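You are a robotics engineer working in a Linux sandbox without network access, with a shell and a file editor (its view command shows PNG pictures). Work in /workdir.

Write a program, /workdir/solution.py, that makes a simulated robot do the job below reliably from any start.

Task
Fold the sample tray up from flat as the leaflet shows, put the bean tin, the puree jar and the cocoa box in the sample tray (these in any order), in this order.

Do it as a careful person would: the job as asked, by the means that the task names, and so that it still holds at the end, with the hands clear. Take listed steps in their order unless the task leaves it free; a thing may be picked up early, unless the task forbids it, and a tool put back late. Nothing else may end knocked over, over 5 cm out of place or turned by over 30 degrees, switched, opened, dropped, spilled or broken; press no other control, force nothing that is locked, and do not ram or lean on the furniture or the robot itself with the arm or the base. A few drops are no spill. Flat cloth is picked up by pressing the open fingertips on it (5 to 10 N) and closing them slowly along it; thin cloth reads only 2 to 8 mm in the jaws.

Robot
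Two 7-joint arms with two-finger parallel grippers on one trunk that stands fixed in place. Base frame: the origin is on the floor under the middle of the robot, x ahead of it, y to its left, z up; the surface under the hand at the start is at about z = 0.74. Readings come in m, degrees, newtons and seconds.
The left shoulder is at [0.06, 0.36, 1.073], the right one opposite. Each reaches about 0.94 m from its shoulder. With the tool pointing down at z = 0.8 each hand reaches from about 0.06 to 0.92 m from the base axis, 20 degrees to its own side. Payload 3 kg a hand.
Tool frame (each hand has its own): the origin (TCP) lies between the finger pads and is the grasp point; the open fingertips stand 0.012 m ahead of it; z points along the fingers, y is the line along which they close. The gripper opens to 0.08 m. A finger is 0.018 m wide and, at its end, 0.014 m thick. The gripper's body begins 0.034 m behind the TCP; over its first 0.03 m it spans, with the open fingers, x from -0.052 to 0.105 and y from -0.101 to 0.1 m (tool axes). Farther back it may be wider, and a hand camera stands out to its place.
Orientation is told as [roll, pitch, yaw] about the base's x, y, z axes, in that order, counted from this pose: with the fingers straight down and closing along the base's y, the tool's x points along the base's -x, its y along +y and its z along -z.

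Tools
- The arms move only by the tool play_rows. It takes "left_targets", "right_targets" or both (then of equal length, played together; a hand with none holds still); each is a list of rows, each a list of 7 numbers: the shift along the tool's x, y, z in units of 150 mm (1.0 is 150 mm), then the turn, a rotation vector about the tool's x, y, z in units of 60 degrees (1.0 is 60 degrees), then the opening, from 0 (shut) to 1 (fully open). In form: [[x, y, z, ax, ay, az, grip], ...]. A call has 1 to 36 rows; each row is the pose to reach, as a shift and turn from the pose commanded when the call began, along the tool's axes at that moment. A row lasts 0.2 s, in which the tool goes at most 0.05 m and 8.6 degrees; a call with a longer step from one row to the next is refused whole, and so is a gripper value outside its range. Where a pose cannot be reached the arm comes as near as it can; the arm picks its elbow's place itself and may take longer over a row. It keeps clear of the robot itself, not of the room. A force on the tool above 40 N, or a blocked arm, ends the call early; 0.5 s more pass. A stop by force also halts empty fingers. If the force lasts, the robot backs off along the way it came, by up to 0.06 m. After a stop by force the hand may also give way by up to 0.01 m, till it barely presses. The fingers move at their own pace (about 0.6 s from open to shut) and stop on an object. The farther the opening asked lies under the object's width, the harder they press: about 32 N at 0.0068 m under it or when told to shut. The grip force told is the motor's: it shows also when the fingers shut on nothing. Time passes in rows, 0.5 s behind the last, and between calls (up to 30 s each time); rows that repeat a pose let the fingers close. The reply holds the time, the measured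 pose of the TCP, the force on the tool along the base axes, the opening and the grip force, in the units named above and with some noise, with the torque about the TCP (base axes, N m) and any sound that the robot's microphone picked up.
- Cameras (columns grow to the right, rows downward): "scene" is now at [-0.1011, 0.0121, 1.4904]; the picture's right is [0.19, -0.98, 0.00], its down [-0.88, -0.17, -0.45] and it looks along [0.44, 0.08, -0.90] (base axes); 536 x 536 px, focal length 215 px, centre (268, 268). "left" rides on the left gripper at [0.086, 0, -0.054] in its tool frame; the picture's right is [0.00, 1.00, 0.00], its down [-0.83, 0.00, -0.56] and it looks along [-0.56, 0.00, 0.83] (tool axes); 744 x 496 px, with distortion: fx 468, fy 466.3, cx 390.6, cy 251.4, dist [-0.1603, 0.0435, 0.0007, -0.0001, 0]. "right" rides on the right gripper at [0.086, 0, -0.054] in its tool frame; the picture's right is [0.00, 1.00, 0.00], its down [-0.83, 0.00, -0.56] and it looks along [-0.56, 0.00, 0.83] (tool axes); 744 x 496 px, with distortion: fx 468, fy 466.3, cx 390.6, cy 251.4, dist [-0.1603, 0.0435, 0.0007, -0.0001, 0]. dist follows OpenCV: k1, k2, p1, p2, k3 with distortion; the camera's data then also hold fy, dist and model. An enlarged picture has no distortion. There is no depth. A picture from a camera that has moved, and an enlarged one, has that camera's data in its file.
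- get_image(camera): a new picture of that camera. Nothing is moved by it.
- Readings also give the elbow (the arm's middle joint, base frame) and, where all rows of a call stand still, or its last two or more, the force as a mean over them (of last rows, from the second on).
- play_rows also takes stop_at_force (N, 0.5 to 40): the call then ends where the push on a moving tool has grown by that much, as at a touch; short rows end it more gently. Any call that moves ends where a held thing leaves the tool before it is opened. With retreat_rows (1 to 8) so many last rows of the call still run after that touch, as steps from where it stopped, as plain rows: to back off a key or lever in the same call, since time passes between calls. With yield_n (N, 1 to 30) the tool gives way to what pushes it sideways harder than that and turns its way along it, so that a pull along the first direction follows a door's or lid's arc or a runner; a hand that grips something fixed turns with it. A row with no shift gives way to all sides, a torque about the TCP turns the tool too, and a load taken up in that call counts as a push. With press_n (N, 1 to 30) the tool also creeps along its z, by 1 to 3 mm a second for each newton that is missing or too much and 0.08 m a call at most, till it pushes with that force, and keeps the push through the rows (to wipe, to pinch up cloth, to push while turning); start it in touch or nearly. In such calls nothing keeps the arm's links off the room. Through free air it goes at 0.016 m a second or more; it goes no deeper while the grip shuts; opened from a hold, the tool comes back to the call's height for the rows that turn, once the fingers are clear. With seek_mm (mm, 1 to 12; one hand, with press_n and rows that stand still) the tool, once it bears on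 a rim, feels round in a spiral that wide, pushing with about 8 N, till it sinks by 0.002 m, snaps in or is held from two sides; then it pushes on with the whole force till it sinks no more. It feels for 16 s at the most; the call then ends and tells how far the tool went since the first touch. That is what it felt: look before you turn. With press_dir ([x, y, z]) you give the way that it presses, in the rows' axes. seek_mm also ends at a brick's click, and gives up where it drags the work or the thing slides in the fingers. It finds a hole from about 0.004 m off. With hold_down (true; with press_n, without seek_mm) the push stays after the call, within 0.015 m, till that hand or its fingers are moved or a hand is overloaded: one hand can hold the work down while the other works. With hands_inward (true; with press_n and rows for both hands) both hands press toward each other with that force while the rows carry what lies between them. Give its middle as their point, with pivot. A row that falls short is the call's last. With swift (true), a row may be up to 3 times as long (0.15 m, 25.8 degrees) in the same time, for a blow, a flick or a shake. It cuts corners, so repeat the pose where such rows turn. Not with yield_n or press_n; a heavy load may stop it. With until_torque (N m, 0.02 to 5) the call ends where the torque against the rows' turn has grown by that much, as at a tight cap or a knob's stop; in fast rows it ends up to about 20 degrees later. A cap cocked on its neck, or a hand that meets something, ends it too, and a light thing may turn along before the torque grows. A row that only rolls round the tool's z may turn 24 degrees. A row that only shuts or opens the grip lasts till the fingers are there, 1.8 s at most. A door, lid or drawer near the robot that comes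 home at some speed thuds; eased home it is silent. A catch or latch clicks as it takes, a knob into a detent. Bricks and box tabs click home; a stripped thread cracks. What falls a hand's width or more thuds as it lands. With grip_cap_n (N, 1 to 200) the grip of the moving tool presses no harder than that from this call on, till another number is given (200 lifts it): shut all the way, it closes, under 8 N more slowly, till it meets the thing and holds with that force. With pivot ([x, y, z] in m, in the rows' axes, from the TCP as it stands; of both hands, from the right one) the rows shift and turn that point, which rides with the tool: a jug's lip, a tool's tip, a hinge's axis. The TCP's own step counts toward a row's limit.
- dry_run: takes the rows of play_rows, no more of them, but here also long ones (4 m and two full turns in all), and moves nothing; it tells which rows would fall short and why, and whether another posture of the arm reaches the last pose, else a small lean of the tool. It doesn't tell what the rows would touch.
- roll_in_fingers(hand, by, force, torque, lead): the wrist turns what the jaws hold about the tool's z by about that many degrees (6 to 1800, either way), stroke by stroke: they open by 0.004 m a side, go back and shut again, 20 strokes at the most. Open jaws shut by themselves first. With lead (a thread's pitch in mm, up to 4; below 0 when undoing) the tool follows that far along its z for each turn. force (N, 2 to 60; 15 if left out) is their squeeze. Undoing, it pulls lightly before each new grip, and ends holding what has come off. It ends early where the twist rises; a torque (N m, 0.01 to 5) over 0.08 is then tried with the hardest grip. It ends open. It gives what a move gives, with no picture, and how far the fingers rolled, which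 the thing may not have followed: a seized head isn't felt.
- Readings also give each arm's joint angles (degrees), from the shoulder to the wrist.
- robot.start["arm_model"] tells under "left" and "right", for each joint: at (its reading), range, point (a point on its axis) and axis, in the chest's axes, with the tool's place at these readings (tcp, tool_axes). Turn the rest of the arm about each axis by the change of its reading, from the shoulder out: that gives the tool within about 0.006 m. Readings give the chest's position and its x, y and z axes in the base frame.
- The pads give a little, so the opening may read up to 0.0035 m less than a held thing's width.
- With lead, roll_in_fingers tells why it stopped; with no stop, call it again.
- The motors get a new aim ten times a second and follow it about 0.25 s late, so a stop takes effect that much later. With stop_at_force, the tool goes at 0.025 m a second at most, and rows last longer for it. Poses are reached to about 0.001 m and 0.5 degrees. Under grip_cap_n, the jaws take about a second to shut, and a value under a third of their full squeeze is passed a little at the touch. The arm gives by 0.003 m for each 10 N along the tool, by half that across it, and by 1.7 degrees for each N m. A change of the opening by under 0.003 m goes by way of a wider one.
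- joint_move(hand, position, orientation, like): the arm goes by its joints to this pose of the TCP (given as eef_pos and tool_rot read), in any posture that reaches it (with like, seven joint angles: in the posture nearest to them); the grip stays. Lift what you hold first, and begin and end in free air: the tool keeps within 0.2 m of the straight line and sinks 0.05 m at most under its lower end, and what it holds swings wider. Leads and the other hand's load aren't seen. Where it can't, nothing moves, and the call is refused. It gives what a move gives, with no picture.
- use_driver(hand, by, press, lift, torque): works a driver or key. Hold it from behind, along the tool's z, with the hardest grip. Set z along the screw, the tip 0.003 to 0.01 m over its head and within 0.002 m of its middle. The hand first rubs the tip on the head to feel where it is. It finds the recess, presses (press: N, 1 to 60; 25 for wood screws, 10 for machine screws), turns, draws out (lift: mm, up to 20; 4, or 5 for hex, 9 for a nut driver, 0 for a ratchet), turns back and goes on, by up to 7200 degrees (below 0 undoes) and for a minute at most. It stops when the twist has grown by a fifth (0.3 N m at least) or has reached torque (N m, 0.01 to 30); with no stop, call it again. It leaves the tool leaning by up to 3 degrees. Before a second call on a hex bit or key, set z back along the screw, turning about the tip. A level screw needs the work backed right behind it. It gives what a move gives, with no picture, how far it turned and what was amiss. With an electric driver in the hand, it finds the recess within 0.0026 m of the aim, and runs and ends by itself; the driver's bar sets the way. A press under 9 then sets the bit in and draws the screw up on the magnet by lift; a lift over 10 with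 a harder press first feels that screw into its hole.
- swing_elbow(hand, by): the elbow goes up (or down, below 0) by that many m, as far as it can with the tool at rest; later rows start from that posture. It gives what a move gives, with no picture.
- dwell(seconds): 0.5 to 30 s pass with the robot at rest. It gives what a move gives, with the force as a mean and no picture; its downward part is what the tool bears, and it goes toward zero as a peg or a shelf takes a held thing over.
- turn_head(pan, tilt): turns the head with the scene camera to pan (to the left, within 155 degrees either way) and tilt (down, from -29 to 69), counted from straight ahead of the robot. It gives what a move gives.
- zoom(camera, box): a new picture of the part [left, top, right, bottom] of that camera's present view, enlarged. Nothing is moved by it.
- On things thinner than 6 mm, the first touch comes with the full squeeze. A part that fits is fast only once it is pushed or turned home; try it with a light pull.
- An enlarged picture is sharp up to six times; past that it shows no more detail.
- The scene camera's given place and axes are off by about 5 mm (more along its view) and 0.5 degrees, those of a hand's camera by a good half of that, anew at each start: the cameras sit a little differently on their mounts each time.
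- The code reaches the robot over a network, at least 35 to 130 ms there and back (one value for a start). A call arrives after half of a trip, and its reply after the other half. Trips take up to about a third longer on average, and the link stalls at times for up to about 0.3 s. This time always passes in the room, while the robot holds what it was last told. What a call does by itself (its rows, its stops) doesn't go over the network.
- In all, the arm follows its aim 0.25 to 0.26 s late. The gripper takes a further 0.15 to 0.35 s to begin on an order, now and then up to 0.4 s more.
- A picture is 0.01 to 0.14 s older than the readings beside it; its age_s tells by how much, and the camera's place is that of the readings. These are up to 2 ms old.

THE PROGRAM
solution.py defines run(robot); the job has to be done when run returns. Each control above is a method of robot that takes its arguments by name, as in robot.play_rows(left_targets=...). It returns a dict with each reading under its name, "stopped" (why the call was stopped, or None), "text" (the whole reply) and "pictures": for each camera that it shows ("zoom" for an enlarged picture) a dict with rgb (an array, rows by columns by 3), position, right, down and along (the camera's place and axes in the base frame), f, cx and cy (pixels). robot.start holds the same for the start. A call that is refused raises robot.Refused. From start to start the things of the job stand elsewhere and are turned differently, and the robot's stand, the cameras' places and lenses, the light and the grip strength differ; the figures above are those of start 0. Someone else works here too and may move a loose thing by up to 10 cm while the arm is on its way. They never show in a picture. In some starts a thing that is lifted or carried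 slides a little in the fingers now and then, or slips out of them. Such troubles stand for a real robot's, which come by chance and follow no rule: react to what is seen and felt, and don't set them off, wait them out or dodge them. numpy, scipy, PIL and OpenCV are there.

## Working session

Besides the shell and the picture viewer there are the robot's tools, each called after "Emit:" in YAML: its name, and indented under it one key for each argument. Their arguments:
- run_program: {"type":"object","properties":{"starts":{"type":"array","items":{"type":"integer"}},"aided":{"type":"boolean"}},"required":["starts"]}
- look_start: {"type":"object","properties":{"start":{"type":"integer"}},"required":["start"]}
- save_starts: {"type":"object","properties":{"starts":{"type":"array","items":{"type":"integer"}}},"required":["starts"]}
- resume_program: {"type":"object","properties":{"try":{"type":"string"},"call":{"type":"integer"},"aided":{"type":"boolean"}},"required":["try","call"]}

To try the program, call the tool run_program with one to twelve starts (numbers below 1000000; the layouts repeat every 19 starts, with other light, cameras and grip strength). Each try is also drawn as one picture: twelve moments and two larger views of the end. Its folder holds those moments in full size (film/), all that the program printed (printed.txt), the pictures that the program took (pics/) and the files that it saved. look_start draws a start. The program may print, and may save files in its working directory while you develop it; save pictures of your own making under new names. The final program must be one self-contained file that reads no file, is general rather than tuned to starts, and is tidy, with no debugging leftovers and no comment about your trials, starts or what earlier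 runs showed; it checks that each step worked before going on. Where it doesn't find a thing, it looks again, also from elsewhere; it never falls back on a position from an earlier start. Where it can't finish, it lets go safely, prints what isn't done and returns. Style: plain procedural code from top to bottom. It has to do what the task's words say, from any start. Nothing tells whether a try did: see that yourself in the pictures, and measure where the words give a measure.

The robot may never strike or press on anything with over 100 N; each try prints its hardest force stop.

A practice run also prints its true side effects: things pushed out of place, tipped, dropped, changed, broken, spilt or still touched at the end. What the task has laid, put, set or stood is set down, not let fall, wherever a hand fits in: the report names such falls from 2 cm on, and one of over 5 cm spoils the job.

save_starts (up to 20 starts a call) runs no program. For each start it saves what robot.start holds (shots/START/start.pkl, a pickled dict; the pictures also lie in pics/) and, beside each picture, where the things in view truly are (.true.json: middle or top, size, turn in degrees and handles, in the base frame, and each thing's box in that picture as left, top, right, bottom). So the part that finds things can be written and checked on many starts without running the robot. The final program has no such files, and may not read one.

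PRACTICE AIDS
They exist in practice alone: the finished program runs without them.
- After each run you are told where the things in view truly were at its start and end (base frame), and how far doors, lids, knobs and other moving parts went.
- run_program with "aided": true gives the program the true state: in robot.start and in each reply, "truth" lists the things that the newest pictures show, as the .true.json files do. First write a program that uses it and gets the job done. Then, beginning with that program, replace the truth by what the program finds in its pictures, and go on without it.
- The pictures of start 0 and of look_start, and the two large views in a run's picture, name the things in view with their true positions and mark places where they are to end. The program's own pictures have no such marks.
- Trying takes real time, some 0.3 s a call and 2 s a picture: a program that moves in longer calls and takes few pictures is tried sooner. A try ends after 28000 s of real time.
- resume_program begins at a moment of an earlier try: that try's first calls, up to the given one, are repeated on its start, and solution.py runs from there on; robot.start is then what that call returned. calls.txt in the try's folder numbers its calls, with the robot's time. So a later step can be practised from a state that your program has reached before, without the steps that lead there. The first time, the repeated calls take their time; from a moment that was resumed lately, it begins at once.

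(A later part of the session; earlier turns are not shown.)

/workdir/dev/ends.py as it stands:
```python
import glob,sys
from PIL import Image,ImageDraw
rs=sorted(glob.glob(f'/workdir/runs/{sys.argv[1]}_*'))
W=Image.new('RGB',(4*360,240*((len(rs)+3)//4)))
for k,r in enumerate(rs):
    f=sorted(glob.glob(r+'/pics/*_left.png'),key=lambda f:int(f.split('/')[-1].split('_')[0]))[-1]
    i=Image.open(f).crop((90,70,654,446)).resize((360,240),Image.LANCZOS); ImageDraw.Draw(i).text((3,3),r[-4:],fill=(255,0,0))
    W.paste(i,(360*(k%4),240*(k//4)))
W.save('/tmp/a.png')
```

```bash
cd /workdir; python3 dev/ends.py 083; cmp solution.py dev/final_v4.py && cmp solution.py runs/083_start5023/solution.py && echo same; for r in runs/082* runs/083*; do echo ${r: -4} grasp=$(grep -c -E 'not in the fingers|met something beside' $r/printed.txt) endwall=$(grep -c 'Trying to lock' $r/printed.txt) slip=$(grep -E 'left the tool|slipped' $r/printed.txt | grep -c -v lock); done | awk '{g+=($2!="grasp=0");e+=($3!="endwall=0");s+=($4!="slip=0")}END{print "tries with missed grasp",g,"end-wall retry",e,"slip",s}'; grep -n '#' solution.py | grep -v -- '-----' | cut -c1-140
```

```text
same
tries with missed grasp 8 end-wall retry 6 slip 1
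24:# The angle of every crease: the long walls, the ears, and each end's outer and inner wall.
27:# The blank: creases and free edges, measured from its middle.
30:# The middle of a finished end wall.
33:# For each thing: its size and its place along the tray.
276:    # The card's brown cut edges are redder than its face and darker than the table.
295:        # A long wall or an ear counts as folded only if its edge shows there.
312:    # The base may also shift under its walls while their tops stay where they are.
352:    # The near edge is the line that most of the border lies on; the arms and the blank hide parts of it.
402:    # Glare and lettering leave holes in the top.
493:# With the fingers straight down, a hand works between these distances from its shoulder.
723:                # A place where the hand has looked for a thing in vain is the last choice.
734:    # A place measured from close by is the better one for as long as the head camera agrees with it.
755:    # The unknowns are the blank's x and y, and each camera's error along its hand's axes.
817:    # Where the wrist would reach its stop, the hand goes round the other way.
828:            # The fingers are thicker at the height of the walls' tops.
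933:    # The hand that holds the tray down is the last to leave it.
941:            # Off the table, card may be caught between fingers that read as shut.
1071:    # The palm takes the walls' tops along as the arm gives. It is steered to leave both equally upright,
1072:    # since a wall that leans out lifts its ears into the way of the end walls.
1114:        # The shrinking radius takes the fingers under the panel.
1171:    # Bending a long wall splays its ears outward, so the fingers come down beside the wall's end.
1221:    # The finger leans away before it slides down, or its back would wedge on the wall's edge.
1277:        # The fingers just lay the inner wall against the ears: a hard grip or lean would take up the palm's push.
1331:        # Glare may hide a thing from above that the head camera sees in the tray.
1373:        # It has only fallen in, so it is taken up and set down properly if the fingers can get round it in three goes.
```

View /tmp/a.png

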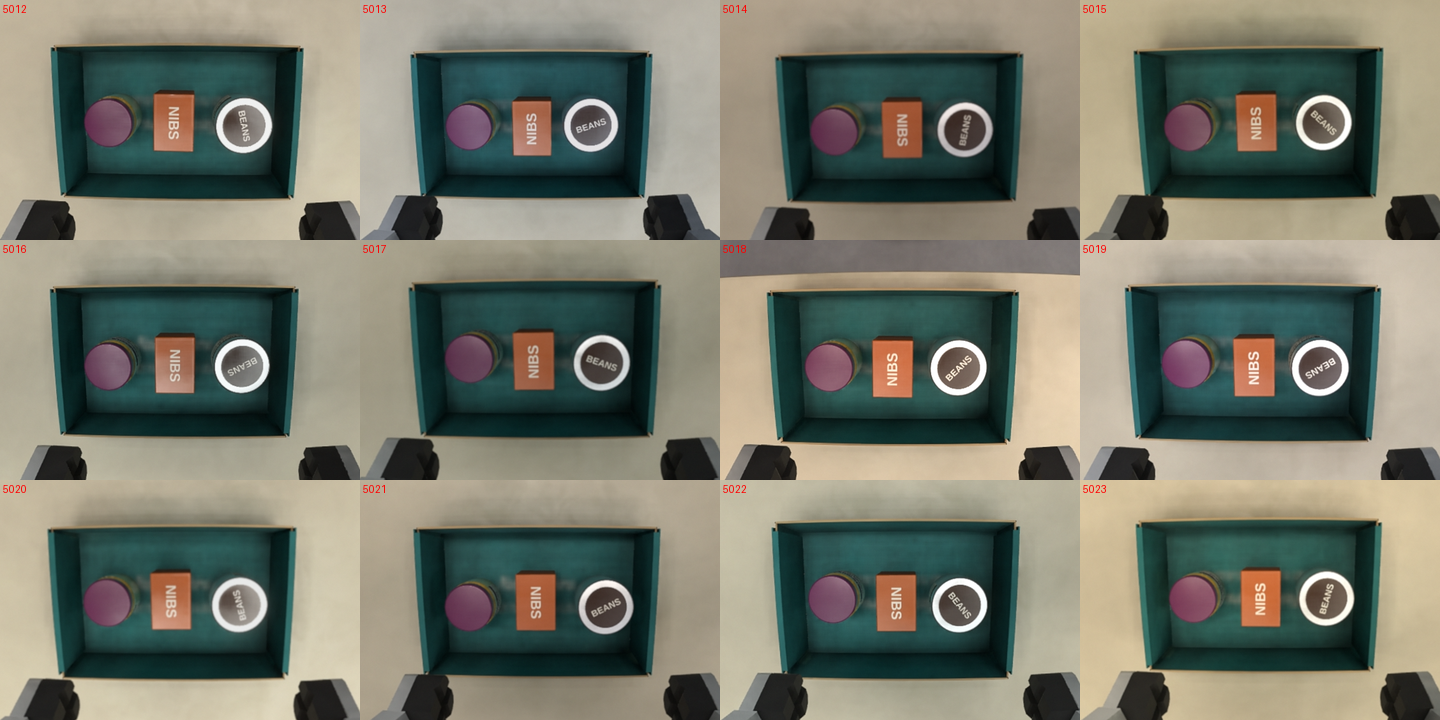

